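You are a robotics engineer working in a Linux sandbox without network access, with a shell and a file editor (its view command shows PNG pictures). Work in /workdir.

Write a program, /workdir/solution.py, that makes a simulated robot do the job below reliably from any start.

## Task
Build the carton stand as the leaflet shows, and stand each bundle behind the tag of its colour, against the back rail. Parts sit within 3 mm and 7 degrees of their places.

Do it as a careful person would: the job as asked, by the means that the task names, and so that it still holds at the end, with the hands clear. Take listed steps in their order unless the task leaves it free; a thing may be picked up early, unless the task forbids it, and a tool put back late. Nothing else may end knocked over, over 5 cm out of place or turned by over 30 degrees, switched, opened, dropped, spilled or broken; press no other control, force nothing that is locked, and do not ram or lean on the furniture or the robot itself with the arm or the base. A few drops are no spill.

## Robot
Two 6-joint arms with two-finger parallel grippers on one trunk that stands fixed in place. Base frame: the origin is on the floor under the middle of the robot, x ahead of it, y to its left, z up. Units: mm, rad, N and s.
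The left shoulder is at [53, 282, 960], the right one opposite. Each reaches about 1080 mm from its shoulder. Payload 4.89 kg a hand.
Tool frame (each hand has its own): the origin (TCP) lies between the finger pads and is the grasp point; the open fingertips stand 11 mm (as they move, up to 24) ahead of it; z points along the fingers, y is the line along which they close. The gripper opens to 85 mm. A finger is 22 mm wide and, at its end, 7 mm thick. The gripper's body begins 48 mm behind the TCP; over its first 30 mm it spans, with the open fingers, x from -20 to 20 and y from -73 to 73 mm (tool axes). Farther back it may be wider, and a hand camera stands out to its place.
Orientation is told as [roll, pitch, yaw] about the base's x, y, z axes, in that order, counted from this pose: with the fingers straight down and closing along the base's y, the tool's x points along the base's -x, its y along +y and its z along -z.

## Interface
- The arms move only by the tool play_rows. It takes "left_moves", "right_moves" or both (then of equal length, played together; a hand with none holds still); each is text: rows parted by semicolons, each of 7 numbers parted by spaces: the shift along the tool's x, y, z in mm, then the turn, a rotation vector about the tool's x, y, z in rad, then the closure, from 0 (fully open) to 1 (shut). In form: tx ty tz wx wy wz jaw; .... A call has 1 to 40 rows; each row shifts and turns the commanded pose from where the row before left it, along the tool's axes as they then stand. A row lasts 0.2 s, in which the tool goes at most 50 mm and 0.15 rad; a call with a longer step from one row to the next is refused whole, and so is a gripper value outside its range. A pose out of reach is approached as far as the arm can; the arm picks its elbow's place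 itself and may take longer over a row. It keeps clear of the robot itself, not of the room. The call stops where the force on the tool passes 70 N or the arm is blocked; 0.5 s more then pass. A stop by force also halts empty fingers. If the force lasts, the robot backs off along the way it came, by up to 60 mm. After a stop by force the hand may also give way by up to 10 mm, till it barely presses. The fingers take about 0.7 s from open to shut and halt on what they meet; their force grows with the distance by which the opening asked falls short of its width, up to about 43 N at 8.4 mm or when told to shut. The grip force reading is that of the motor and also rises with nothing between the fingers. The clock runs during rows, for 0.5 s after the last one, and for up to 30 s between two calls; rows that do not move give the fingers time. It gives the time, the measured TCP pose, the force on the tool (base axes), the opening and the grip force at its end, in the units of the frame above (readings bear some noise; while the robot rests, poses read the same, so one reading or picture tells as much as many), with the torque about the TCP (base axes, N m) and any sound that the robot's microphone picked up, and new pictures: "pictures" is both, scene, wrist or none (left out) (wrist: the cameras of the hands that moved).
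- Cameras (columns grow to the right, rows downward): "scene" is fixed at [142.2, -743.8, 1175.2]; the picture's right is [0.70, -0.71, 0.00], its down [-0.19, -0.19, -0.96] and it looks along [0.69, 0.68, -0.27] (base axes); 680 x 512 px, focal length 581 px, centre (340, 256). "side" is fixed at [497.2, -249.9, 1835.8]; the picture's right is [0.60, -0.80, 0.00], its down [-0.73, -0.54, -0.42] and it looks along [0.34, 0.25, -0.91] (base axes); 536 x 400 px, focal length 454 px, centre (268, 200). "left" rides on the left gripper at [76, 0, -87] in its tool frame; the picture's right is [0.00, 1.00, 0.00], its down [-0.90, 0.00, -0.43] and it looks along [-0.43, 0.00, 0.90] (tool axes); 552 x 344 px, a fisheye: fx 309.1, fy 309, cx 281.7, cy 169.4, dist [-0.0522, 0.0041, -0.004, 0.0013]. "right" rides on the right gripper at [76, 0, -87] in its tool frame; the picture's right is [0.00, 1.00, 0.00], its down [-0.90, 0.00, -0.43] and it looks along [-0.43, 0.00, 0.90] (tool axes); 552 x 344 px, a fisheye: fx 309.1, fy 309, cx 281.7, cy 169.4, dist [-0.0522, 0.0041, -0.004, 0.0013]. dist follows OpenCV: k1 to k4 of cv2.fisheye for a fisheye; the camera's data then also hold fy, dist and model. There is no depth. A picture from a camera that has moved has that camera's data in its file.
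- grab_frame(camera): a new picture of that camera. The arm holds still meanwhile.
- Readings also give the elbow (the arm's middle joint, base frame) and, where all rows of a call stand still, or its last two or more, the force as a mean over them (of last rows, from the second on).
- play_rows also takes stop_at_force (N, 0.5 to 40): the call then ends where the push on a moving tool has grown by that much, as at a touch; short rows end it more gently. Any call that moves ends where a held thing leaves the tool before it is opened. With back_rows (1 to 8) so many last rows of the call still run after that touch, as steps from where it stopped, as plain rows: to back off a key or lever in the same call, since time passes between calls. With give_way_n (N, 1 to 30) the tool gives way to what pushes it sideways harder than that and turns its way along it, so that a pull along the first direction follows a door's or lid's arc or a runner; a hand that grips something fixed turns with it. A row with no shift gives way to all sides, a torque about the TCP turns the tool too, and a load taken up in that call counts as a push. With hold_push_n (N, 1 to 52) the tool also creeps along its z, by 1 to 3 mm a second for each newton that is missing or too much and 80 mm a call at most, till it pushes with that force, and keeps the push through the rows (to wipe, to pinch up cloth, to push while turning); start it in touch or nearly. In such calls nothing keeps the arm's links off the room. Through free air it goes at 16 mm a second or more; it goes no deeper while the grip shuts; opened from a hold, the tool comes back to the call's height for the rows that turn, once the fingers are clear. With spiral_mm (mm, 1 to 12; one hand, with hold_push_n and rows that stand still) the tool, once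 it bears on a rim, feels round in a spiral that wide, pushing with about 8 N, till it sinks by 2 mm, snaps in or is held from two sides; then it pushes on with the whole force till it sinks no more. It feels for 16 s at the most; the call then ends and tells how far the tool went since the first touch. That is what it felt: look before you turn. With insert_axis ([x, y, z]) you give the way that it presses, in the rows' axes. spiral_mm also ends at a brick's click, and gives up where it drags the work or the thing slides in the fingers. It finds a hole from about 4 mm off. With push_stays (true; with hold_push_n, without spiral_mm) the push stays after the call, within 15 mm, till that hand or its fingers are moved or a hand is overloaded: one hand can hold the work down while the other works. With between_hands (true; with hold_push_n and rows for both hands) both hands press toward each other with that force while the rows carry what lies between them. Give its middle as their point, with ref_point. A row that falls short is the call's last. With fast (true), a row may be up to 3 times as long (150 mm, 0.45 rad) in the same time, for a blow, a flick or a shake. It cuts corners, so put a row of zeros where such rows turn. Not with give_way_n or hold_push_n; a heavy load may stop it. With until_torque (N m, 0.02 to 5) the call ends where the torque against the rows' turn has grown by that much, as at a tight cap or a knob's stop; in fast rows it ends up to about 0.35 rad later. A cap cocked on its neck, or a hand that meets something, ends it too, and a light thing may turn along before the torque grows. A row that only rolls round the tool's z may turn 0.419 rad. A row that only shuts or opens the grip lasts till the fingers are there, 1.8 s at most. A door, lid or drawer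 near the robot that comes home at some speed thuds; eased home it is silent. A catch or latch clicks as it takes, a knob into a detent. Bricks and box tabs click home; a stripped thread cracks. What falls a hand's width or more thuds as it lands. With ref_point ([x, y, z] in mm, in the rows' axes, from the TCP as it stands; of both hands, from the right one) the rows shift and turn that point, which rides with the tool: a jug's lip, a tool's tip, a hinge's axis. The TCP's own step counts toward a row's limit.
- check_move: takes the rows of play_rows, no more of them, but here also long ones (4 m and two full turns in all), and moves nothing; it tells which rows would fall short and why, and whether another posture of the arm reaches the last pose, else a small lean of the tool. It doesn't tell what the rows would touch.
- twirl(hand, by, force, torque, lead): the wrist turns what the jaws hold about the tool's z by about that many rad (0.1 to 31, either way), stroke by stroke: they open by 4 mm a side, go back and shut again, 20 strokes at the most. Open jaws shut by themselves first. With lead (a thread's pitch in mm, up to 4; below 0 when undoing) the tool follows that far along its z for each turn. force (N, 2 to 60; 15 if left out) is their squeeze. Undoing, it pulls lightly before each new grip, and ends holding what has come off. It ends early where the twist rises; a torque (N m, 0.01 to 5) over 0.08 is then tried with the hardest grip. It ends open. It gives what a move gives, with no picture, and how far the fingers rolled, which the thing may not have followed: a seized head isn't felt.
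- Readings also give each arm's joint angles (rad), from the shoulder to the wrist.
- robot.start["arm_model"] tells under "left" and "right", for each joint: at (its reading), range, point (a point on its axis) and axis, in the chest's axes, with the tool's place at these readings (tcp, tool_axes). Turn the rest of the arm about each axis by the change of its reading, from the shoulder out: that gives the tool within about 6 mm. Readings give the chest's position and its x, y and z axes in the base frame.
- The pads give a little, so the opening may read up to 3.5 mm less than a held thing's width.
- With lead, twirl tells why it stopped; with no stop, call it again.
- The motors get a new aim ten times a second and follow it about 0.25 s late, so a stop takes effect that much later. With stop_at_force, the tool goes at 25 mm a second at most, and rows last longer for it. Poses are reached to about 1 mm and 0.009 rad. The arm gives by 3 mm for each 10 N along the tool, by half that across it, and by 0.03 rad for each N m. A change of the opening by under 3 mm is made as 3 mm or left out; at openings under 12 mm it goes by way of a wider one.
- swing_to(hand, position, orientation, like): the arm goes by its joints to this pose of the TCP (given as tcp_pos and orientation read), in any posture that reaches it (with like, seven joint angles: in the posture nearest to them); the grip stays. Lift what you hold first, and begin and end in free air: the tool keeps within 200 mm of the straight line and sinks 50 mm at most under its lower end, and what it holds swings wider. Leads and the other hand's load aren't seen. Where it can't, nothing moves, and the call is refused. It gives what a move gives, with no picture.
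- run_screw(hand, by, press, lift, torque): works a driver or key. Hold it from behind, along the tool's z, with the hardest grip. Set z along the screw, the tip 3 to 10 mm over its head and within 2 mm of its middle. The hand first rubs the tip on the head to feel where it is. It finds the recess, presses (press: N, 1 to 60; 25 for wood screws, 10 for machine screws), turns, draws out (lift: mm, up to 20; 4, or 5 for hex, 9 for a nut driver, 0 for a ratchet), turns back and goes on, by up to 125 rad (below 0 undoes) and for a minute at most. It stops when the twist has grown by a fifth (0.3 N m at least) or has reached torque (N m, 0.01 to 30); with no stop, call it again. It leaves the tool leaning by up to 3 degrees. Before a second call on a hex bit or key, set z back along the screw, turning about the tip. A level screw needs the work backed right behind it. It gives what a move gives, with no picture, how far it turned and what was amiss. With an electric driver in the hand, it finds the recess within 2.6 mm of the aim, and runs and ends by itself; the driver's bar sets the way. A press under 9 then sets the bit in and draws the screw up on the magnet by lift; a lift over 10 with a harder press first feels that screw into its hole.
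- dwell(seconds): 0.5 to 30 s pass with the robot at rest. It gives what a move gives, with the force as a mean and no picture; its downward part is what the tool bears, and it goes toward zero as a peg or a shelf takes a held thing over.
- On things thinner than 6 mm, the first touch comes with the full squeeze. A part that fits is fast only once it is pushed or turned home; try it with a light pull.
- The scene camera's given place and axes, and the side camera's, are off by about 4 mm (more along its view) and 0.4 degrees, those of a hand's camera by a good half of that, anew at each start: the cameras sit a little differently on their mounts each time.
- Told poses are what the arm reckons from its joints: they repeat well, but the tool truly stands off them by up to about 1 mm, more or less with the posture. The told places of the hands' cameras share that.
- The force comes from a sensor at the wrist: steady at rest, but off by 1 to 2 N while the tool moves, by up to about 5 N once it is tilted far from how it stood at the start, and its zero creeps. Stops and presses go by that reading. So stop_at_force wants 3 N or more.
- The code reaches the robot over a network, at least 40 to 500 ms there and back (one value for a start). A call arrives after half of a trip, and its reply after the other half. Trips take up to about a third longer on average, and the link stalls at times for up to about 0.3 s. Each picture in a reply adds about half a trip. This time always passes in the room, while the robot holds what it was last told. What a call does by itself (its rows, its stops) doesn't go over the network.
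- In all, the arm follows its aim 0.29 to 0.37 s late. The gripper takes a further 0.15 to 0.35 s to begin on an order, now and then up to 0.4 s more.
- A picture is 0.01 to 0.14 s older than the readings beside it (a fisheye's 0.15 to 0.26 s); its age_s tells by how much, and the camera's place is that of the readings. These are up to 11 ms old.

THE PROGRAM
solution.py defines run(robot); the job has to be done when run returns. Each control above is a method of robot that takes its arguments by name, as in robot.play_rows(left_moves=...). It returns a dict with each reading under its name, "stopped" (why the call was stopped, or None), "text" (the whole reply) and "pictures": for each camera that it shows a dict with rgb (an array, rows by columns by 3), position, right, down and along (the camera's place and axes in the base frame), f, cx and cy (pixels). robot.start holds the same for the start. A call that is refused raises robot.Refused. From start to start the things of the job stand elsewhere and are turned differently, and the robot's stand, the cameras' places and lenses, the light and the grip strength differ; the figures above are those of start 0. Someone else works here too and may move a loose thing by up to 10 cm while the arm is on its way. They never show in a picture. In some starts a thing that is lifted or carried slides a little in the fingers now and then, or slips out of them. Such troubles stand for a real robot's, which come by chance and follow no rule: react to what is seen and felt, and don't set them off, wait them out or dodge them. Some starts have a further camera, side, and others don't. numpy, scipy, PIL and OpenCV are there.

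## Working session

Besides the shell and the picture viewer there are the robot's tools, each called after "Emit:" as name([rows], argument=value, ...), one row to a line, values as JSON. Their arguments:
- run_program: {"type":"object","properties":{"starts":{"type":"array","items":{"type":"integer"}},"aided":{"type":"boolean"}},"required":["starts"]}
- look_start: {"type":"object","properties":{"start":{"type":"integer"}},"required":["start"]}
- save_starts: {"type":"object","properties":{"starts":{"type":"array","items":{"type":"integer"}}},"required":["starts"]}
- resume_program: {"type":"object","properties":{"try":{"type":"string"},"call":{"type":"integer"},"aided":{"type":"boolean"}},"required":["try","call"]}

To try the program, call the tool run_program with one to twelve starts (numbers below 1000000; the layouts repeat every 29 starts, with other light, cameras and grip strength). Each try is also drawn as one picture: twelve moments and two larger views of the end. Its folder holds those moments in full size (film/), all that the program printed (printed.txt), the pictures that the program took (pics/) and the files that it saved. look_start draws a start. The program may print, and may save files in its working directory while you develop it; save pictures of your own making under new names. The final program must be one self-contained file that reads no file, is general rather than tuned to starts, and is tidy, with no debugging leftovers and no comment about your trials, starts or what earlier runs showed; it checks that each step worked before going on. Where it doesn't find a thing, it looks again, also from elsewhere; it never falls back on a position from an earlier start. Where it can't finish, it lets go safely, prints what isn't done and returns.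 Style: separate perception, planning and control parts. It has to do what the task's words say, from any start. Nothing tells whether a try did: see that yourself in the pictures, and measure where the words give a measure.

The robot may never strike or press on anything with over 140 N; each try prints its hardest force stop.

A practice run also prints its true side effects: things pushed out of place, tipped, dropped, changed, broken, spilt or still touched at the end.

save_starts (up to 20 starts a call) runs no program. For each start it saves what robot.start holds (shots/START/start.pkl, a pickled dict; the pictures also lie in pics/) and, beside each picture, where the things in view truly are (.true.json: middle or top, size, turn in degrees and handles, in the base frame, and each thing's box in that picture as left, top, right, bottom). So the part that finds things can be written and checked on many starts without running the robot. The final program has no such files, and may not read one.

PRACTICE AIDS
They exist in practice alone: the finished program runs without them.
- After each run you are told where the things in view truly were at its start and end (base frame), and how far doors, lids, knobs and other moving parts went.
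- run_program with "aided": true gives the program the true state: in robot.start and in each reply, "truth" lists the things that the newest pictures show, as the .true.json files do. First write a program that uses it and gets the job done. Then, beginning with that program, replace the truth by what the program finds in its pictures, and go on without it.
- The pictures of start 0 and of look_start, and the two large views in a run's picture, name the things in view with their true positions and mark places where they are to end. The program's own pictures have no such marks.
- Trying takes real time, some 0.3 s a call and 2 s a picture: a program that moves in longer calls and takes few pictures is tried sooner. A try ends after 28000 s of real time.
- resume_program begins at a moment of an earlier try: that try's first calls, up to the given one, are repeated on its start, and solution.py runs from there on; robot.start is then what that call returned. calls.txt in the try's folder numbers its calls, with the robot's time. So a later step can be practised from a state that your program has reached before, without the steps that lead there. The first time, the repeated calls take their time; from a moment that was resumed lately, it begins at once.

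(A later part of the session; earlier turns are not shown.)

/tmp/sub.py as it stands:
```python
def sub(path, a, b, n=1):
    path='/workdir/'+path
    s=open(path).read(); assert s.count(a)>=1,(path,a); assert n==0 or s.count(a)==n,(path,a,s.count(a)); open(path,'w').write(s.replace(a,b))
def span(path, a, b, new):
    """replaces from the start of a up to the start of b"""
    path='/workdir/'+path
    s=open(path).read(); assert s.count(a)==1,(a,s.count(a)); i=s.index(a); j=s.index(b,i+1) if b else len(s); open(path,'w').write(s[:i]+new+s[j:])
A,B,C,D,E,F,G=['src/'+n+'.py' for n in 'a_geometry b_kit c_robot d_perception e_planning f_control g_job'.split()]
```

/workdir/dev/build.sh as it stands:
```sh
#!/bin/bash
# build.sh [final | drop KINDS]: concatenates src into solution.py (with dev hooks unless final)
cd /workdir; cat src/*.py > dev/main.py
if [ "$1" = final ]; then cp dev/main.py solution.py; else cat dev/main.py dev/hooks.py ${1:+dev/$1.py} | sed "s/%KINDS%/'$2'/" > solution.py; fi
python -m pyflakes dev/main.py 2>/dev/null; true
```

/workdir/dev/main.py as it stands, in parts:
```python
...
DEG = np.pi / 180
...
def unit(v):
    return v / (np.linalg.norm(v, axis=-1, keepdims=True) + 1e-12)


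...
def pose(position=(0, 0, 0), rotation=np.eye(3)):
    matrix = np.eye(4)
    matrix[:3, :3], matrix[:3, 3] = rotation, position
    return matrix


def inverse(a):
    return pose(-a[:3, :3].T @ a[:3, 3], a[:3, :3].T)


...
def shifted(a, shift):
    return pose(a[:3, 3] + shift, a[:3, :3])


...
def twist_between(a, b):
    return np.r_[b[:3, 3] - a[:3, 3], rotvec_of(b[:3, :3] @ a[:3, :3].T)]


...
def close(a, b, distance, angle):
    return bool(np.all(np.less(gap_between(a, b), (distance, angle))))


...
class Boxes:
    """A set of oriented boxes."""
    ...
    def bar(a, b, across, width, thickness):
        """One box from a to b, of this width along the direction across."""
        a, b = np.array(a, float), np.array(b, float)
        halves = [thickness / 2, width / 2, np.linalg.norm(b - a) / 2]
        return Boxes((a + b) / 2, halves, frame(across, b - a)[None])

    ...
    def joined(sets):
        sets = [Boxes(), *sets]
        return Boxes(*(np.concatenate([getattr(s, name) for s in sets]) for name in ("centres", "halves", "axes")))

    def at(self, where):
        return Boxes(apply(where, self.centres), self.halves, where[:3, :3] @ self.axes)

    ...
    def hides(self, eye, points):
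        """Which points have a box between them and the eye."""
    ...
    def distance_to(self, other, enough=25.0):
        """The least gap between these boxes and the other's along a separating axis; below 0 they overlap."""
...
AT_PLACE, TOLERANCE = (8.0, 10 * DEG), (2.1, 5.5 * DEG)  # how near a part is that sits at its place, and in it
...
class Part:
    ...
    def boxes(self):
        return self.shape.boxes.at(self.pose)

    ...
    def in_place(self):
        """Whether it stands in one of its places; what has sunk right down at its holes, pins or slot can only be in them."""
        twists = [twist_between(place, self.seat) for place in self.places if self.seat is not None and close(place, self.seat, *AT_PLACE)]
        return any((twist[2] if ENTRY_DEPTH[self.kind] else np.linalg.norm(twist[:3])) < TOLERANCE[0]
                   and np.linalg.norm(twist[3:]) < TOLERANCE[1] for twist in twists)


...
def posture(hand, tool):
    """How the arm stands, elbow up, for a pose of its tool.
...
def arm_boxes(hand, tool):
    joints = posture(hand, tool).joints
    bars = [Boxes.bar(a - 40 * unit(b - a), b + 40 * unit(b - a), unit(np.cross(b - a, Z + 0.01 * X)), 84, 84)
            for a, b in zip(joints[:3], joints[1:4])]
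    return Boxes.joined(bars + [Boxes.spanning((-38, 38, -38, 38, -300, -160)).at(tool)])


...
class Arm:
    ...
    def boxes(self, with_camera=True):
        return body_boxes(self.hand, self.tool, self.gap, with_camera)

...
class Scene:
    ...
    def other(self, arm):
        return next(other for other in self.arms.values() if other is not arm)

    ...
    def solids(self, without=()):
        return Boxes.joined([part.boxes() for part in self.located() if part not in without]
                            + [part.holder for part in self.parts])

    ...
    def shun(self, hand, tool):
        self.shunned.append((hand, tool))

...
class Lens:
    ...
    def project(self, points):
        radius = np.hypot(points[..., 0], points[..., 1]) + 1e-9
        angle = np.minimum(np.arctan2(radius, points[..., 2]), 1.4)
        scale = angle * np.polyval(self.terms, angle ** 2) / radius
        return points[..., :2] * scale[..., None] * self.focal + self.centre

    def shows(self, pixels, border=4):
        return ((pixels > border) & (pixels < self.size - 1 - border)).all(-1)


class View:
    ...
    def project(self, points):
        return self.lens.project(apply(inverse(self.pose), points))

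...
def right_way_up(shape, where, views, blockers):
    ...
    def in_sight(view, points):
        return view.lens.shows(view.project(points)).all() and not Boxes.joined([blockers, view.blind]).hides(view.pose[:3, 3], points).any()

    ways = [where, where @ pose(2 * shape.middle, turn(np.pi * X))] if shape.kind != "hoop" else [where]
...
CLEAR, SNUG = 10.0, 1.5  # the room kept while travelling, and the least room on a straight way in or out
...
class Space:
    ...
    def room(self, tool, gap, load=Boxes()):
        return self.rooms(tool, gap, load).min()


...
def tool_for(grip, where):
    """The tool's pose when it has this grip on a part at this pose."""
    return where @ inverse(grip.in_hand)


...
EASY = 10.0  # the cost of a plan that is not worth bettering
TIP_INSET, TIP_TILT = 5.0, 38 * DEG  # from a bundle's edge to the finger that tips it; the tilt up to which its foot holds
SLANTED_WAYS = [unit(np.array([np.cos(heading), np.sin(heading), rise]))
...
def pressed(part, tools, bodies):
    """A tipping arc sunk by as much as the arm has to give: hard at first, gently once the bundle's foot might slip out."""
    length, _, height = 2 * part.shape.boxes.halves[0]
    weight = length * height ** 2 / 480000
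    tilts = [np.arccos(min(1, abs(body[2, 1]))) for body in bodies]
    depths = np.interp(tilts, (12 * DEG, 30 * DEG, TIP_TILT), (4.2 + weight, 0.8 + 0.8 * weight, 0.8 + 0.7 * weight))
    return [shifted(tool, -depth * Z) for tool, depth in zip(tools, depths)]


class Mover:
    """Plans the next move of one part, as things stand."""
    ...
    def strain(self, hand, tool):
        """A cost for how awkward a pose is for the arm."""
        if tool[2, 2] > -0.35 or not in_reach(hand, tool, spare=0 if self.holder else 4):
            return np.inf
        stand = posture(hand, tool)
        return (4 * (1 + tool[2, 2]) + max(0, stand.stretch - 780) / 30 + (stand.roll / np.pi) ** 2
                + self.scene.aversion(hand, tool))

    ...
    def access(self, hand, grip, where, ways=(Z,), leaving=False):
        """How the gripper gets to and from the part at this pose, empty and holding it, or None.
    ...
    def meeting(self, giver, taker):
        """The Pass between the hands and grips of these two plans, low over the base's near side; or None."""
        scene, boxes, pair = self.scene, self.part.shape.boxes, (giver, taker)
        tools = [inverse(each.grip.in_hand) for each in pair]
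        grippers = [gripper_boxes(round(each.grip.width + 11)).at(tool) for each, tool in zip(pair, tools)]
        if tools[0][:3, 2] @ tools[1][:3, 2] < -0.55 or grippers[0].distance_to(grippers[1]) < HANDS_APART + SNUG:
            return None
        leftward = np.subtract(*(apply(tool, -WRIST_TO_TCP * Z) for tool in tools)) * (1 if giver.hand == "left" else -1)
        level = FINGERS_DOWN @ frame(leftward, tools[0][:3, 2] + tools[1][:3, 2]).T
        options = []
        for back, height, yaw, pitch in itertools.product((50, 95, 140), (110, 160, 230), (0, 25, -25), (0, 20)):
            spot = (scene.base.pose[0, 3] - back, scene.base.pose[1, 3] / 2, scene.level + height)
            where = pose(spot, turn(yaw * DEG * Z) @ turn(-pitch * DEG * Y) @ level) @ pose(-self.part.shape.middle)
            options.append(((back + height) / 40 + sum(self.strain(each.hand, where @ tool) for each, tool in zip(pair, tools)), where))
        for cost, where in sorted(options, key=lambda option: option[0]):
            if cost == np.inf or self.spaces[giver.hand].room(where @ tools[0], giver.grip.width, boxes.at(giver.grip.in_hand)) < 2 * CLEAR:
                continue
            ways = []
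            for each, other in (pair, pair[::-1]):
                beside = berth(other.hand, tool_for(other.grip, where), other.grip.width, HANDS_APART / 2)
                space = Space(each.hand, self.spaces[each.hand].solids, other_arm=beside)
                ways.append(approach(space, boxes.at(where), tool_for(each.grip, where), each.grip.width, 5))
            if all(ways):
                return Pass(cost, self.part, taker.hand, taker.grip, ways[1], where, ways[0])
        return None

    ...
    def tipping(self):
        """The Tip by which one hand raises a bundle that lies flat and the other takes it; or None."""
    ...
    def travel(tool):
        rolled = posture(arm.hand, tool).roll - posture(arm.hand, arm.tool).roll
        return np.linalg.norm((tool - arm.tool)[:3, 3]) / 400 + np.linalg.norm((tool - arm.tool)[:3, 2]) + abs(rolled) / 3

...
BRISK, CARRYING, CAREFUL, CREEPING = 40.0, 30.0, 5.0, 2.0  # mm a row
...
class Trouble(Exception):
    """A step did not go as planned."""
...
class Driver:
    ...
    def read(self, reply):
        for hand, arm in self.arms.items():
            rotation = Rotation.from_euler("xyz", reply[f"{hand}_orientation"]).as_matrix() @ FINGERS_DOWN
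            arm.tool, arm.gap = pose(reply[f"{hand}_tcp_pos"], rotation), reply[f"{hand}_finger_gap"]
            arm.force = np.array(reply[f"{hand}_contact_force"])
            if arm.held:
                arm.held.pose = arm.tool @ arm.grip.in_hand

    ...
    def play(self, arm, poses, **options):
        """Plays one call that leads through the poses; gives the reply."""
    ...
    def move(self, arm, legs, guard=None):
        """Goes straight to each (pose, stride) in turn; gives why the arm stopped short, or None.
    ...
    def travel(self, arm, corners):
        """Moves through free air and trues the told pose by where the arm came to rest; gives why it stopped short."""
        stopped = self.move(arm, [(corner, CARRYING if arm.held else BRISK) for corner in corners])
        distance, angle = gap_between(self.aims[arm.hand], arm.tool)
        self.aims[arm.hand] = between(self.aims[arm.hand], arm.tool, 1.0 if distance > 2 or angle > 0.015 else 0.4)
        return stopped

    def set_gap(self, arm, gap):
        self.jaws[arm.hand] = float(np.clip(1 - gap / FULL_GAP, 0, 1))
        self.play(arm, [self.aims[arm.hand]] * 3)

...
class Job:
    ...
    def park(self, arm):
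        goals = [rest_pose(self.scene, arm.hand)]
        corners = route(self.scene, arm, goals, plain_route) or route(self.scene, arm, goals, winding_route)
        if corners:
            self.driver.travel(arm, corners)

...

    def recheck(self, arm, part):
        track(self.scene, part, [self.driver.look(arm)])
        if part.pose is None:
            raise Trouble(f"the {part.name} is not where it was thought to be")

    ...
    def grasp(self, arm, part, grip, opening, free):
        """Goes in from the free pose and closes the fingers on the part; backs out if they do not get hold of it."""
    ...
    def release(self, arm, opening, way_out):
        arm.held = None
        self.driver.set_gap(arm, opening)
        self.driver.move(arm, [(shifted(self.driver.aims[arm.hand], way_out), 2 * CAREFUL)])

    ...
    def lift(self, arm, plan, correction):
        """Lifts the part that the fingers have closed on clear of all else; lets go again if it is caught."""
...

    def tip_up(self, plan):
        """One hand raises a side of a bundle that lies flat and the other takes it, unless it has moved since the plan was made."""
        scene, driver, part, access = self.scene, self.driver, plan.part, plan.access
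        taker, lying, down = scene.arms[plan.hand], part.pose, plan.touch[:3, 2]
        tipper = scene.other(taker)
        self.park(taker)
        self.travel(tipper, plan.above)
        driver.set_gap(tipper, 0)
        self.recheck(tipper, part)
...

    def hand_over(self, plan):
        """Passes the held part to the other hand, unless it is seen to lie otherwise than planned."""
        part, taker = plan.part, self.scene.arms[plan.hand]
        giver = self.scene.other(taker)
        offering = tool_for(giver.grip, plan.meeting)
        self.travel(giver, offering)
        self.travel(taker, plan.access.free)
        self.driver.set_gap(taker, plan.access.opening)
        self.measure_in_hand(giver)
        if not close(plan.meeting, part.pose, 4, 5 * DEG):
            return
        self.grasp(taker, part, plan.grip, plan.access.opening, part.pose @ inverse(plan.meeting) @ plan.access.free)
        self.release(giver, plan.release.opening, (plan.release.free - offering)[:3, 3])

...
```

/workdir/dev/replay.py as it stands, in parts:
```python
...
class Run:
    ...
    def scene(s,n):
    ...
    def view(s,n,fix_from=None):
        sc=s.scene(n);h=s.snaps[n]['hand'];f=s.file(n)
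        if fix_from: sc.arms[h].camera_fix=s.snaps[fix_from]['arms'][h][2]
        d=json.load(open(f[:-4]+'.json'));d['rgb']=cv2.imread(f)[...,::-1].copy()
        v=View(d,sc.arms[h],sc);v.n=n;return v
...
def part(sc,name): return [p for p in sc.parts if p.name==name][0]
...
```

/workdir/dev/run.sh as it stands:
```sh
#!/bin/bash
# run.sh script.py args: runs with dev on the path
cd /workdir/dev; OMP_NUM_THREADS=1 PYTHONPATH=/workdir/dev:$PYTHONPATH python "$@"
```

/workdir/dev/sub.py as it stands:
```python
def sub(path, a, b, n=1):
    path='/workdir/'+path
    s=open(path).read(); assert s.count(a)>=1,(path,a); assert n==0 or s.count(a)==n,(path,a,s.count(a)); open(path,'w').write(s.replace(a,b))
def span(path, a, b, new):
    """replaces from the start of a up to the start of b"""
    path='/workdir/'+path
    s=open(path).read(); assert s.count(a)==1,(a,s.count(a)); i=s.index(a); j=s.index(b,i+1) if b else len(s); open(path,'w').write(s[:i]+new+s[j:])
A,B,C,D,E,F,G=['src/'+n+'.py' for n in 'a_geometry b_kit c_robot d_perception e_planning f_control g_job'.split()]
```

View /workdir/dev/a.png

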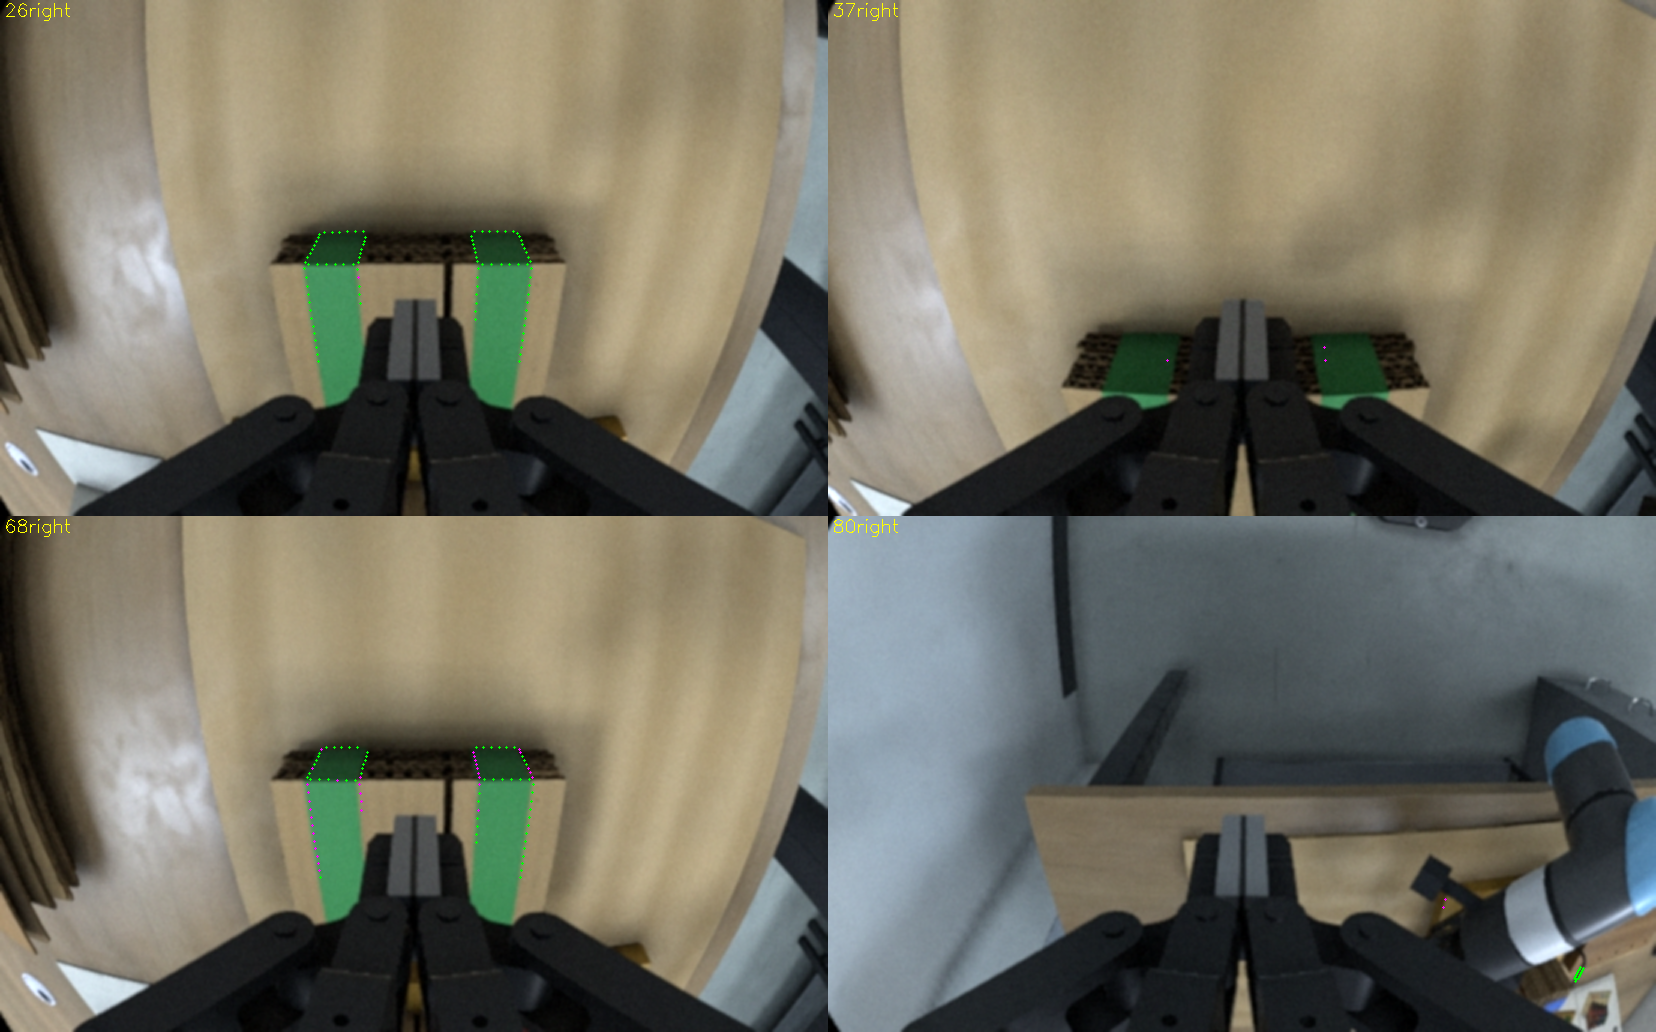

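```bash
cd /workdir; grep -h -o "the [a-z]* forearm leant[^']*" runs/*/log.txt | sort | uniq -c | sort -rn | head; grep -l "leant" runs/*/log.txt; cd dev; cat > /tmp/t.py <<'EOF'
from replay import *
import main as M
r=Run('038_start21');sc=r.scene(80);a=sc.arms['left']
print(posture('left',a.tool).joints.round(), posture('left',a.tool).stretch)
t=shifted(a.tool,np.array([40,-24,-20]));print(posture('left',t).joints.round())
for p in sc.parts: print(p.name,round(arm_boxes('left',t).distance_to(p.boxes(),enough=200)),end='; ')
print('fence',arm_boxes('left',t).distance_to(sc.fence,enough=200))
for tilt in (38,34,32,30):
    M.TIP_TILT=tilt*DEG
    for run,n,name in (('038_start21',22,'green bundle'),('034_start54',22,'blue bundle')):
        r=Run(run);sc=r.scene(26);p=part(sc,name);pl=Mover(sc,p).tipping()
        print(tilt,name,pl and (round(pl.cost,1),pl.hand,pl.grip.site[:3,3],tool_for(pl.grip,pl.tilted)[:3,2].round(2),round(pl.access.room,1)))
EOF
head -5 util.py; ./run.sh /tmp/t.py
```

```text
      2 the left forearm leant on something, up to 13 N
      1 the right forearm leant on something, up to 6 N
      1 the left forearm leant on something, up to 11 N
      1 the left forearm leant on something, up to 10 N
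runs/017_start17/log.txt
runs/038_start21/log.txt
import sys;sys.path.insert(0,'/workdir/dev')
from main import *
import main,json,pickle,glob,time
np.set_printoptions(precision=2,suppress=True,linewidth=200)
def loadview(f,gap=85,fix=None):
[[ 364.  163. 1110.]
 [ 590.  -22.  848.]
 [ 509. -120.  848.]
 [ 540. -146.  940.]
 [ 640. -211.  888.]] 698.9003401971952
[[ 379.  155. 1054.]
 [ 629.  -46.  828.]
 [ 549. -145.  828.]
 [ 580. -170.  920.]
 [ 680. -235.  868.]]
base 5; hoop 1 74; hoop 2 75; hoop 3 105; hoop 4 99; hoop 5 113; back rail 200; green tag 17; blue tag 6; orange tag 34; red tag 62; green bundle 152; blue bundle 60; orange bundle 58; red bundle 54; fence 12.187181137778794
38 green bundle (np.float64(6.8), 'left', array([49.5,  0. , 24. ]), array([ 0.77, -0.5 , -0.4 ]), np.float64(7.0))
38 blue bundle (np.float64(5.5), 'left', array([-59.5,   0. ,  55. ]), array([ 0.7 , -0.54, -0.47]), np.float64(6.6))
34 green bundle None
34 blue bundle None
32 green bundle None
32 blue bundle None
30 green bundle None
30 blue bundle None
```

```bash
cd /workdir; cat > /tmp/p.py <<'EOF'
from sub import *
span(C,'''    bars = [Boxes.bar(a - 40''','''    return Boxes.joined(bars +''','''    bars = [Boxes.bar(a - overhang * unit(b - a), b + 40 * unit(b - a), unit(np.cross(b - a, Z + 0.01 * X)), 84, 84)
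            for a, b, overhang in zip(joints[:3], joints[1:4], (40, 62, 50))]
''')
sub(E,'TIP_INSET, TIP_TILT = 5.0,','TIP_INSET, TIP_TILT = 7.0,')
sub(E,'(4.2 + weight, 0.8 + 0.8 * weight, 0.8 + 0.7 * weight)','(4.5 + 1.5 * weight, 1.5 + weight, 0.8 + 0.8 * weight)')
span(G,'    def tip_up','    def hand_over','''    def raise_side(self, arm, plan):
        """Comes down on a bundle that lies flat and rolls it up, step by step, so that it rests against the shut fingers."""
        driver, down = self.driver, plan.touch[:3, 2]
        if not driver.move(arm, [(shifted(plan.touch, -4 * down), CAREFUL), (shifted(plan.touch, 10 * down), CREEPING / 2)], guard=4):
            raise Trouble(f"the fingers did not come down on the {plan.part.name}")
        correction = (arm.tool - plan.touch)[:3, 3] @ down * down
        for tool in plan.arc:
            driver.play(arm, [shifted(tool, correction)] * 2, stop_at_force=40)
        arm.held, arm.grip = plan.part, plan.grip._replace(in_hand=inverse(arm.tool) @ plan.tilted, width=0)
        plan.part.pose = plan.tilted

    def tip_up(self, plan):
        """One hand raises a side of a bundle that lies flat and the other takes it, unless it has moved since the plan was made."""
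        scene, driver, part, access = self.scene, self.driver, plan.part, plan.access
        taker, lying = scene.arms[plan.hand], part.pose
        tipper = scene.other(taker)
        self.park(taker)
        self.travel(tipper, plan.above)
        driver.set_gap(tipper, 0)
        self.recheck(tipper, part)
        if not close(lying, part.pose, 2, 2 * DEG):
            return
        scene.shun(tipper.hand, plan.touch)
        try:
            self.raise_side(tipper, plan)
            self.travel(taker, access.free)
            driver.set_gap(taker, access.opening)
            if (tipper.tool - driver.aims[tipper.hand])[2, 3] < 1.2:
                raise Trouble(f"the {part.name} did not stay up")
            self.grasp(taker, part, plan.grip, access.opening, access.free)
        finally:
            part.pose = lying
            self.release(tipper, 0, -45 * tipper.tool[:3, 2])
        self.park(tipper)
        self.lift(taker, plan, np.eye(4))

''')
EOF
cd dev; ./run.sh /tmp/p.py && ./build.sh && cat > /tmp/t.py <<'EOF'
from replay import *
for run,n,name in (('038_start21',26,'green bundle'),('038_start21',68,'green bundle'),('034_start54',26,'blue bundle')):
    r=Run(run);sc=r.scene(n);p=part(sc,name);pl=Mover(sc,p).tipping()
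    print(name,pl and (round(pl.cost,1),pl.hand,pl.grip.site[:3,3],tool_for(pl.grip,pl.tilted)[:3,2].round(2),round(pl.access.room,1),arm_boxes(pl.hand,tool_for(pl.grip,pl.tilted)).distance_to(sc.solids(),enough=100)))
EOF
./run.sh /tmp/t.py; LOSE='green bundle' ./run.sh mkresume.py 018_start21 421
```

```text
green bundle (np.float64(6.8), 'left', array([49.5,  0. , 24. ]), array([ 0.77, -0.5 , -0.4 ]), np.float64(4.7), np.float64(4.680610856591011))
green bundle None
blue bundle (np.float64(6.8), 'left', array([-59.5,   0. ,  29. ]), array([ 0.81, -0.43, -0.4 ]), np.float64(6.3), np.float64(10.115994310934514))
```

Emit:
resume_program(try="018_start21", call=420, aided=false)

```text
start 21: the program ran to its end; ended at 1140 s after 110 calls; force stops 0; side effects: none; picture: runs/039_start21/film.png
truly, at the start (base frame, mm): stand base middle [801.0, -80.0, 778.0], turned -89.0 degrees; wire hoop middle [816.0, 280.0, 805.0], turned -89.0 degrees; wire hoop middle [816.0, 235.0, 805.0], turned -89.0 degrees; wire hoop middle [817.0, 190.0, 805.0], turned -89.0 degrees; wire hoop middle [818.0, 145.0, 805.0], turned -89.0 degrees; wire hoop middle [818.0, 100.0, 805.0], turned -89.0 degrees; back rail middle [633.0, -6.0, 772.0], turned 88.0 degrees; green size tag middle [688.0, 155.0, 787.0], turned -89.0 degrees; green-banded bundle middle [795.0, -321.0, 808.0], turned -89.0 degrees; blue size tag middle [686.0, 283.0, 787.0], turned -89.0 degrees; blue-banded bundle middle [797.0, -453.0, 813.0], turned -89.0 degrees; orange size tag middle [689.0, 91.0, 787.0], turned -89.0 degrees; orange-banded bundle middle [794.0, -255.0, 819.0], turned -89.0 degrees; red size tag middle [687.0, 219.0, 787.0], turned -89.0 degrees; red-banded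 bundle middle [796.0, -387.0, 826.0], turned -89.0 degrees; tag holder middle [687.0, 187.0, 767.0], turned -89.0 degrees
truly, at the end (base frame, mm): stand base middle [801.0, -80.0, 778.0], turned -89.0 degrees; wire hoop middle [825.0, 27.0, 803.0], turned -89.0 degrees; wire hoop middle [826.0, -29.0, 803.0], turned -89.0 degrees; back rail middle [914.0, -78.0, 794.0], turned -89.0 degrees; green size tag middle [694.0, -3.0, 785.0], turned -89.0 degrees; green-banded bundle middle [840.0, -1.0, 830.0], turned -89.0 degrees; blue size tag middle [695.0, -56.0, 785.0], turned -89.0 degrees; blue-banded bundle middle [832.0, -54.0, 835.0], turned -89.0 degrees; orange size tag middle [695.0, -107.0, 785.0], turned -89.0 degrees; orange-banded bundle middle [823.0, -106.0, 841.0], turned -89.0 degrees; red size tag middle [697.0, -160.0, 785.0], turned -90.0 degrees; red-banded bundle middle [814.0, -158.0, 848.0], turned -89.0 degrees; tag holder middle [689.0, 187.0, 767.0], turned -89.0 degrees
truly, parts that move: flat cup carton first short base flap turns from 90 (shut) to 0 (open) degrees: 0.1 at the start, 0.1 to 0.1 on the way, 0.1 at the end; flat cup carton second long base flap turns from 90 (shut) to 0 (open) degrees: 0 at the start, 0 to 0 on the way, 0 at the end; flat sock carton second long base flap turns from 90 (shut) to 0 (open) degrees: -0 at the start, -0 to -0 on the way, -0 at the end; flat sock carton first short base flap turns from 90 (shut) to 0 (open) degrees: 0 at the start, 0 to 0 on the way, 0 at the end
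[ 22] TIP  green bundle taker left cost 6.8 touch [ 809. -335.  808.] z [-0. -0. -1.] site [50.  0. 24.] taker z [ 0.77 -0.5  -0.4 ] room 4.7 cpu 1.0
[ 42] PASS green bundle  right cost 11.0 site [-13.   0.  87.] w34 tilt 60 roll  135 str 461 room 9.0 open 52 at [685. -85. 925.] cpu 2.8
[ 86] LOWER FAILED red bundle
The stand is built, and each bundle stands behind its tag against the back rail.
[110] END cpu 24 clock 1140
```

```bash
cd /workdir; grep -v " fit " runs/039_start21/log.txt | sed -n '/ TIP /,$p' | grep -v "PART \(hoop\|back\|.* tag\)" | cut -c1-210 | awk 'NR<18 || /SEAT|PICK|PUT|PASS|PART|LOWER|leant|heard|TROUBLE/'
```

```text
[ 22   954s] TIP  green bundle taker left cost 6.8 touch [ 809. -335.  808.] z [-0. -0. -1.] site [50.  0. 24.] taker z [ 0.77 -0.5  -0.4 ] room 4.7 cpu 1.0
[ 23   963s]    play left 21  at [ 439.2  419.5 1038.5] err [-0.8  -0.5   0.27  0.   -0.23  0.23] F [ 0.8 -1.6 -0.1] gap 23.9 0.1  
[ 24   965s]    play right 6  at [ 809.5 -334.3  866.8] err [ 0.38  0.93  0.53  0.17  0.12 -0.08] F [ 0.6 -0.3 -0.2] gap 39.7 0.0  
[ 25   967s]    play right 3  at [ 809.8 -334.3  865.8] err [ 0.53  0.56 -0.68  0.1   0.07 -0.05] F [ 0.7  0.6 -0.3] gap 0.0 19.0  
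[ 27   971s]    play right 25 {'stop_at_force': 4} at [ 809.7 -334.5  815.9] err [ 0.58  0.73  9.63  0.17  0.12 -0.08] F [ 0.  -0.1 -0.1] gap 0.0 19.2 stopped in row 16 (right hand): the force on the tool chang
[ 28   972s]    play right 2 {'stop_at_force': 40} at [ 809.3 -334.3  815.3] err [ 0.18  0.93  7.81  0.01 -0.4  -0.08] F [-1.6  0.6 14.7] gap 0.0 14.0  
[ 29   973s]    play right 2 {'stop_at_force': 40} at [ 809.5 -338.   815.8] err [ 0.32  1.02  7.74  0.29 -0.4   0.03] F [-1.4  3.1 14.6] gap 0.0 14.3  
[ 30   974s]    play right 2 {'stop_at_force': 40} at [ 809.5 -342.8  816.4] err [ 0.27  0.06  8.04  0.23 -0.4   0.03] F [-2.9  1.7 15.9] gap 0.0 14.2  
[ 31   975s]    play right 2 {'stop_at_force': 40} at [ 809.6 -347.1  816. ] err [ 0.32 -0.42  6.41  0.01 -0.4  -0.02] F [-1.6 -0.5 13. ] gap 0.0 13.6  
[ 32   976s]    play right 2 {'stop_at_force': 40} at [ 809.5 -351.5  815.2] err [ 0.17 -1.05  4.79 -0.11 -0.29  0.03] F [-1.1 -1.6  9.3] gap 0.0 14.8  
[ 33   977s]    play right 2 {'stop_at_force': 40} at [ 809.8 -354.7  814.4] err [ 0.42 -0.58  3.74 -0.23 -0.29  0.03] F [-0.9 -2.5  7.3] gap 0.0 14.0  
[ 34   978s]    play right 2 {'stop_at_force': 40} at [ 809.9 -358.4  813.1] err [ 0.47 -0.75  2.98 -0.23 -0.29  0.03] F [-0.1 -1.7  4.4] gap 0.0 14.5  
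[ 35   984s]    play left 22  at [ 712.  -251.5  843.5] err [ 1.12  0.16  0.49  0.02 -0.21  0.24] F [ 0.2  0.5 -0.6] gap 23.9 0.0  
[ 36   985s]    play left 3  at [ 712.9 -250.8  843.7] err [ 1.57  0.8   0.5   0.01 -0.13  0.14] F [ 1.   0.3 -0.8] gap 52.1 0.1  
[ 37   988s]    play left 13 {'stop_at_force': 6} at [ 751.4 -276.2  823.7] err [ 1.72  0.05  0.58  0.02 -0.21  0.35] F [0.9 0.3 0.1] gap 52.1 0.1  
[ 38   990s]    play left 3  at [ 751.4 -276.   823.8] err [ 1.72  0.25  0.68  0.09 -0.14  0.41] F [ 0.9  0.7 -0.1] gap 34.0 10.7  
[ 39   992s]    play right 3  at [ 809.6 -357.9  811.8] err [ 0.17 -0.25  1.68 -0.23 -0.23  0.03] F [-0.2 -1.   3.1] gap 0.0 19.8  
[ 42  1001s] PASS green bundle  right cost 11.0 site [-13.   0.  87.] w34 tilt 60 roll  135 str 461 room 9.0 open 52 at [685. -85. 925.] cpu 2.8
[ 51  1028s] PUT  green bundle  right cost  9.9 site [-13.   0.  87.] w34 tilt 10 roll   19 str 761 room 1.6 open 39 lean 0 cpu 0.0
[ 63  1057s] SEAT green bundle [-0.2   0.34 -0.07 -0.26  0.01 -0.01] base [800.94 -80.08 780.23   0.    -0.     0.59] 
[ 76  1076s] PART base [801.09 -79.94 780.23   0.     0.     0.8 ]  
[ 76  1076s] PART green bundle [ 839.76   -0.53  780.57    0.2    -0.2  -179.49] seat OK
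[ 76  1076s] PART blue bundle [831.22 -53.07 780.77  -0.03   0.02   0.4 ] seat OK
[ 76  1076s] PART orange bundle [ 822.87 -105.83  780.27   -0.01   -0.08    0.75] seat OK
[ 76  1076s] PART red bundle [ 810.43 -159.79  780.38   -0.22   -0.23    0.73] seat 
[ 76  1076s] PICK red bundle    right cost 11.7 site [  0.   0. 123.] w34 tilt  0 roll    9 str 710 room 2.3 open 41 at [ 810. -159.  916.] cpu 1.1
[ 81  1094s] PUT  red bundle    right cost  6.5 site [  0.   0. 123.] w34 tilt  0 roll    9 str 714 room 1.8 open 39 lean 0 cpu 0.0
[ 86  1101s] LOWER FAILED red bundle
[ 96  1116s] SEAT red bundle [ 0.37 -0.64  0.31 -0.13  0.08 -0.  ] base [801.32 -79.81 780.23   0.    -0.     0.72] 
[108  1131s] PART base [801.24 -79.95 780.23   0.     0.     0.8 ]  
[108  1131s] PART green bundle [ 839.82   -0.72  780.59    0.23   -0.24 -179.62] seat OK
[108  1131s] PART blue bundle [831.42 -53.41 780.73  -0.13  -0.     0.35] seat OK
[108  1131s] PART orange bundle [ 823.13 -105.81  780.22   -0.     -0.15    0.78] seat OK
[108  1131s] PART red bundle [ 814.16 -158.44  780.38   -0.16   -0.17    0.78] seat OK
```

```bash
cd /workdir/dev; rm -rf ../old/src_039; cp -r ../src ../old/src_039; ./build.sh && LOSE='blue bundle' ./run.sh mkresume.py 021_start54 327
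```

```text
(no output)
```

Emit:
resume_program(try="021_start54", call=326, aided=false)

```text
start 54: the program ran to its end; ended at 1072 s after 78 calls; force stops 0; side effects: none; picture: runs/040_start54/film.png
truly, at the start (base frame, mm): stand base middle [785.0, -70.0, 778.0], turned -90.0 degrees; wire hoop middle [805.0, 290.0, 805.0], turned -90.0 degrees; wire hoop middle [805.0, 245.0, 805.0], turned -90.0 degrees; wire hoop middle [805.0, 200.0, 805.0], turned -90.0 degrees; wire hoop middle [805.0, 155.0, 805.0], turned -90.0 degrees; wire hoop middle [805.0, 110.0, 805.0], turned -90.0 degrees; back rail middle [620.0, -70.0, 772.0], turned -90.0 degrees; green size tag middle [675.0, 167.0, 787.0], turned -90.0 degrees; green-banded bundle middle [775.0, -311.0, 808.0], turned -90.0 degrees; blue size tag middle [675.0, 295.0, 787.0], turned -90.0 degrees; blue-banded bundle middle [775.0, -443.0, 813.0], turned -90.0 degrees; orange size tag middle [675.0, 103.0, 787.0], turned -90.0 degrees; orange-banded bundle middle [775.0, -245.0, 819.0], turned -90.0 degrees; red size tag middle [675.0, 231.0, 787.0], turned -90.0 degrees; red-banded bundle middle [775.0, -377.0, 826.0], turned -90.0 degrees; tag holder middle [675.0, 199.0, 767.0], turned -90.0 degrees
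truly, at the end (base frame, mm): stand base middle [785.0, -70.0, 778.0], turned -90.0 degrees; wire hoop middle [810.0, 34.0, 803.0], turned -90.0 degrees; wire hoop middle [810.0, -18.0, 803.0], turned -90.0 degrees; wire hoop middle [811.0, -72.0, 803.0], turned -90.0 degrees; wire hoop middle [811.0, -124.0, 803.0], turned -90.0 degrees; back rail middle [898.0, -70.0, 794.0], turned -90.0 degrees; green size tag middle [680.0, 8.0, 785.0], turned -90.0 degrees; green-banded bundle middle [826.0, 7.0, 830.0], turned -90.0 degrees; blue size tag middle [679.0, -45.0, 785.0], turned -90.0 degrees; blue-banded bundle middle [815.0, -45.0, 835.0], turned -90.0 degrees; orange size tag middle [679.0, -96.0, 785.0], turned -90.0 degrees; orange-banded bundle middle [806.0, -97.0, 841.0], turned -90.0 degrees; red size tag middle [679.0, -148.0, 785.0], turned -90.0 degrees; red-banded bundle middle [796.0, -149.0, 848.0], turned -90.0 degrees; tag holder middle [675.0, 199.0, 767.0], turned -90.0 degrees
truly, parts that move: flat cup carton first short base flap turns from 90 (shut) to 0 (open) degrees: 0.1 at the start, 0.1 to 0.1 on the way, 0.1 at the end
[ 22] TIP  blue bundle taker left cost 6.8 touch [ 806. -316.  808.] z [-0. -0. -1.] site [-60.   0.  29.] taker z [ 0.81 -0.43 -0.4 ] room 6.3 cpu 0.9
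[ 42] PASS blue bundle   right cost 11.0 site [ 0.  0. 97.] w34 tilt 60 roll  135 str 447 room 9.0 open 52 at [668. -80. 938.] cpu 2.9
The stand is built, and each bundle stands behind its tag against the back rail.
[ 78] END cpu 18 clock 1072
```

```bash
cd /workdir/dev; ./build.sh; (./run.sh fake.py $(seq 0 14) > /tmp/f1.txt 2>&1 &  ./run.sh fake.py $(seq 15 28) > /tmp/f2.txt 2>&1; wait); cat /tmp/f1.txt /tmp/f2.txt | cut -c1-200
```

```text
0 True sim 621 calls 199 pics 93 parks 9 cpu 27 slow 3.8 ['PUT  back rail     right lean 14']
1 True sim 611 calls 196 pics 93 parks 10 cpu 28 slow 4.9 []
2 True sim 613 calls 197 pics 93 parks 10 cpu 26 slow 3.3 []
3 True sim 614 calls 196 pics 93 parks 11 cpu 25 slow 3.0 []
4 True sim 626 calls 200 pics 93 parks 11 cpu 26 slow 3.7 ['PUT  back rail     right lean 12']
5 True sim 614 calls 197 pics 93 parks 11 cpu 27 slow 2.7 []
6 True sim 614 calls 196 pics 93 parks 11 cpu 27 slow 4.2 []
7 True sim 584 calls 195 pics 93 parks 8 cpu 22 slow 2.1 []
8 True sim 611 calls 197 pics 93 parks 8 cpu 22 slow 3.6 ['PUT  back rail     right lean 10']
9 True sim 652 calls 198 pics 93 parks 11 cpu 31 slow 4.8 ['wind0']
10 True sim 587 calls 194 pics 93 parks 8 cpu 22 slow 2.1 []
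11 True sim 618 calls 198 pics 93 parks 9 cpu 23 slow 3.7 ['PUT  back rail     right9 lean 8']
12 True sim 625 calls 198 pics 93 parks 9 cpu 22 slow 2.4 []
13 True sim 671 calls 202 pics 93 parks 14 cpu 27 slow 1.9 ['PUT  red tag       right4 lean 8', 'wind1']
14 True sim 587 calls 194 pics 93 parks 8 cpu 21 slow 1.7 []
15 True sim 591 calls 194 pics 93 parks 8 cpu 25 slow 2.2 []
16 True sim 640 calls 200 pics 93 parks 11 cpu 26 slow 3.2 []
17 True sim 567 calls 190 pics 93 parks 5 cpu 24 slow 4.4 ['PUT  back rail     left  lean 10']
18 True sim 625 calls 197 pics 93 parks 9 cpu 23 slow 3.2 []
19 True sim 586 calls 194 pics 93 parks 8 cpu 23 slow 1.6 []
20 True sim 635 calls 201 pics 93 parks 12 cpu 27 slow 4.5 []
21 True sim 612 calls 197 pics 93 parks 10 cpu 28 slow 5.1 []
22 True sim 631 calls 198 pics 93 parks 9 cpu 21 slow 3.6 ['PUT  back rail     right lean 12']
23 True sim 564 calls 190 pics 93 parks 5 cpu 21 slow 3.7 ['PUT  back rail     left  lean 10']
24 True sim 572 calls 193 pics 93 parks 7 cpu 20 slow 1.5 []
25 True sim 614 calls 196 pics 93 parks 11 cpu 25 slow 4.1 []
26 True sim 609 calls 195 pics 93 parks 9 cpu 20 slow 1.7 []
27 True sim 567 calls 190 pics 93 parks 5 cpu 21 slow 3.8 ['PUT  back rail     left  lean 10']
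28 True sim 586 calls 193 pics 93 parks 7 cpu 22 slow 3.6 ['PUT  back rail     right lean 12']
```

```bash
cd /workdir; sed -n 1,45p src/a_geometry.py; sed -n '/^# free is where/,/^def approach/p;/^def pressed/,/^class Mover/p;/    def tipping/,/    def back/p' src/e_planning.py; awk 'length>135 {print FILENAME": "FNR": "length}' src/*.py; python -m pyflakes dev/main.py; python - <<'EOF'
import re
s=open('/workdir/dev/main.py').read()
for n in set(re.findall(r'def (\w+)',s))|set(re.findall(r'\b[A-Z][A-Z_]{2,}\b',s)):
    if len(re.findall(r'\b'+n+r'\b',s))<2: print('unused',n)
EOF
```

```text
"""Builds the carton stand as its leaflet shows and stands the four bundles in it.

The parts of the program, in order:
  geometry    poses, boxes, the kit as the leaflet gives it, the arm and the hand
  perception  finds the parts in the hand cameras' pictures and fits their shapes to the edges
  planning    chooses grasps, viewpoints and paths that are in reach and keep clear
  control     plays the planned motions on the robot
  job         takes the leaflet's steps in order and checks each one
Units are mm, rad and N. A pose is a 4 x 4 matrix in the robot's base frame.
"""
import itertools
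from collections import namedtuple
from contextlib import suppress
from functools import cached_property, lru_cache

import cv2
import numpy as np
from scipy.ndimage import distance_transform_edt
from scipy.spatial.transform import Rotation

# ======================================================================================
# Geometry
# ======================================================================================

X, Y, Z = np.eye(3)
DEG = np.pi / 180
HANDS = ("left", "right")


def unit(v):
    return v / (np.linalg.norm(v, axis=-1, keepdims=True) + 1e-12)


def dot(a, b):
    return (a * b).sum(-1)


def turn(rotvec):
    return cv2.Rodrigues(np.asarray(rotvec, float))[0]


def rotvec_of(rotation):
    return Rotation.from_matrix(rotation).as_rotvec()


# free is where the opened gripper is clear of the part, lifted where the held part is clear of all else.
Access = namedtuple("Access", "room opening free lifted")
Pick = namedtuple("Pick", "cost part hand grip access place")
Put = namedtuple("Put", "cost part hand grip access place drop_off")
Pass = namedtuple("Pass", "cost part hand grip access meeting release")
Tip = namedtuple("Tip", "cost part hand grip access place above touch arc tilted")

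EASY = 10.0  # the cost of a plan that is not worth bettering
TIP_INSET, TIP_TILT = 7.0, 38 * DEG  # from a bundle's edge to the finger that tips it; the tilt up to which its foot holds
SLANTED_WAYS = [unit(np.array([np.cos(heading), np.sin(heading), rise]))
                for rise in (1.0, 0.25) for heading in np.arange(8) * np.pi / 4]


def approach(space, body, tool, width, least):
def pressed(part, tools, bodies):
    """A tipping arc sunk by as much as the arm has to give: hard at first, gently once the bundle's foot might slip out."""
    length, _, height = 2 * part.shape.boxes.halves[0]
    weight = length * height ** 2 / 480000
    tilts = [np.arccos(min(1, abs(body[2, 1]))) for body in bodies]
    depths = np.interp(tilts, (12 * DEG, 30 * DEG, TIP_TILT), (4.5 + 1.5 * weight, 1.5 + weight, 0.8 + 0.8 * weight))
    return [shifted(tool, -depth * Z) for tool, depth in zip(tools, depths)]


class Mover:
    def tipping(self):
        """The Tip by which one hand raises a bundle that lies flat and the other takes it; or None."""
        part, options = self.part, []
        if self.holder or part.kind != "bundle" or abs(part.pose[2, 1]) < 0.5:
            return None
        solids, boxes = self.scene.solids(without=[part]), part.shape.boxes
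        for (cost, tools, bodies), hand in itertools.product(tipping_arcs(part), HANDS):
            cost += max(self.strain(hand, tool) for tool in tools)
            if cost < np.inf and min(self.spaces[hand].room(tool, 0) for tool in tools) > SNUG:
                gaps = [boxes.at(body).distance_to(solids) for body in bodies]
                options += [(cost, hand, tools, bodies)] if min(gaps) > min(gaps[0], 0) - 2 else []
        for cost, hand, tools, bodies in sorted(options, key=lambda option: option[0]):
            above = way_out(Space(hand, self.spaces[hand].solids, boxes.at(part.pose)), tools[0], -tools[0][:3, 2], 0, -np.inf)[1]
            beside, tilted = berth(hand, tools[-1], 0, HANDS_APART / 2), bodies[-1]
            for extra, taker, grip in self.holds(tilted) if above is not None else ():
                space, tool = Space(taker, self.spaces[taker].solids, other_arm=beside), tool_for(grip, tilted)
                if taker != hand and space.room(tool, grip.width + 10) > 4:
                    access, alone = approach(space, boxes.at(tilted), tool, grip.width, 4), self.access(taker, grip, tilted)
                    if access and alone:
                        return Tip(cost + extra, part, taker, grip, access._replace(lifted=alone.lifted), self.places[0],
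                                   above, tools[0], pressed(part, tools, bodies), tilted)
        return None

    def back(self):
src/b_kit.py: 164: 139
src/d_perception.py: 414: 136
src/d_perception.py: 472: 141
src/e_planning.py: 408: 136
src/e_planning.py: 410: 140
unused MORPH_TOPHAT
unused INTER_LINEAR
unused BORDER_REPLICATE
unused TM_CCORR
unused TCP
unused run
python3.13: No module named pyflakes
```

```bash
cd /workdir; cat > /tmp/p.py <<'EOF'
from sub import *
sub(E,'''Tip = namedtuple(''','''# hand takes the tilted part; the other hand comes from above, meets it at touch and raises it along arc.
Tip = namedtuple(''')
sub(E,'''    length, _, height = 2 * part.shape.boxes.halves[0]
    weight = length * height ** 2 / 480000
''','''    length, _, height = 2 * part.shape.boxes.halves[0]
    bearing = TIP_GIVE * length * height ** 2
''')
sub(E,'(4.5 + 1.5 * weight, 1.5 + weight, 0.8 + 0.8 * weight)','(4.5 + 1.5 * bearing, 1.5 + bearing, 0.8 + 0.8 * bearing)')
sub(E,'''SLANTED_WAYS = [''','''TIP_GIVE = 2.08e-6  # the arm's give under a tipped bundle, which grows with its face's area and with its height
SLANTED_WAYS = [''')
sub(D,'''        return view.lens.shows(view.project(points)).all() and not Boxes.joined([blockers, view.blind]).hides(view.pose[:3, 3], points).any()
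''','''        hidden = Boxes.joined([blockers, view.blind]).hides(view.pose[:3, 3], points)
        return view.lens.shows(view.project(points)).all() and not hidden.any()
''')
sub(B,'''        twists = [twist_between(place, self.seat) for place in self.places if self.seat is not None and close(place, self.seat, *AT_PLACE)]
''','''        twists = [twist_between(place, self.seat) for place in self.places
                  if self.seat is not None and close(place, self.seat, *AT_PLACE)]
''')
sub(E,'''            if cost == np.inf or self.spaces[giver.hand].room(where @ tools[0], giver.grip.width, boxes.at(giver.grip.in_hand)) < 2 * CLEAR:
                continue
''','''            load = boxes.at(giver.grip.in_hand)
            if cost == np.inf or self.spaces[giver.hand].room(where @ tools[0], giver.grip.width, load) < 2 * CLEAR:
                continue
''')
sub(E,'''            options.append(((back + height) / 40 + sum(self.strain(each.hand, where @ tool) for each, tool in zip(pair, tools)), where))
''','''            strain = sum(self.strain(each.hand, where @ tool) for each, tool in zip(pair, tools))
            options.append(((back + height) / 40 + strain, where))
''')
sub(G,'''    def recheck(self, arm, part):
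''','''    def recheck(self, arm, part):
        """Brings a loose part's pose up to date by a look from where the hand stands."""
''')
EOF
cd dev; ./run.sh /tmp/p.py && ./build.sh drop none && ./run.sh fake.py 4 13 | cut -c1-150; rm -rf ../old/src_041; cp -r ../src ../old/src_041
```

```text
4 True sim 626 calls 200 pics 93 parks 11 cpu 24 slow 3.6 ['PUT  back rail     right lean 12']
13 True sim 671 calls 202 pics 93 parks 14 cpu 32 slow 2.2 ['PUT  red tag       right4 lean 8', 'wind1']
```

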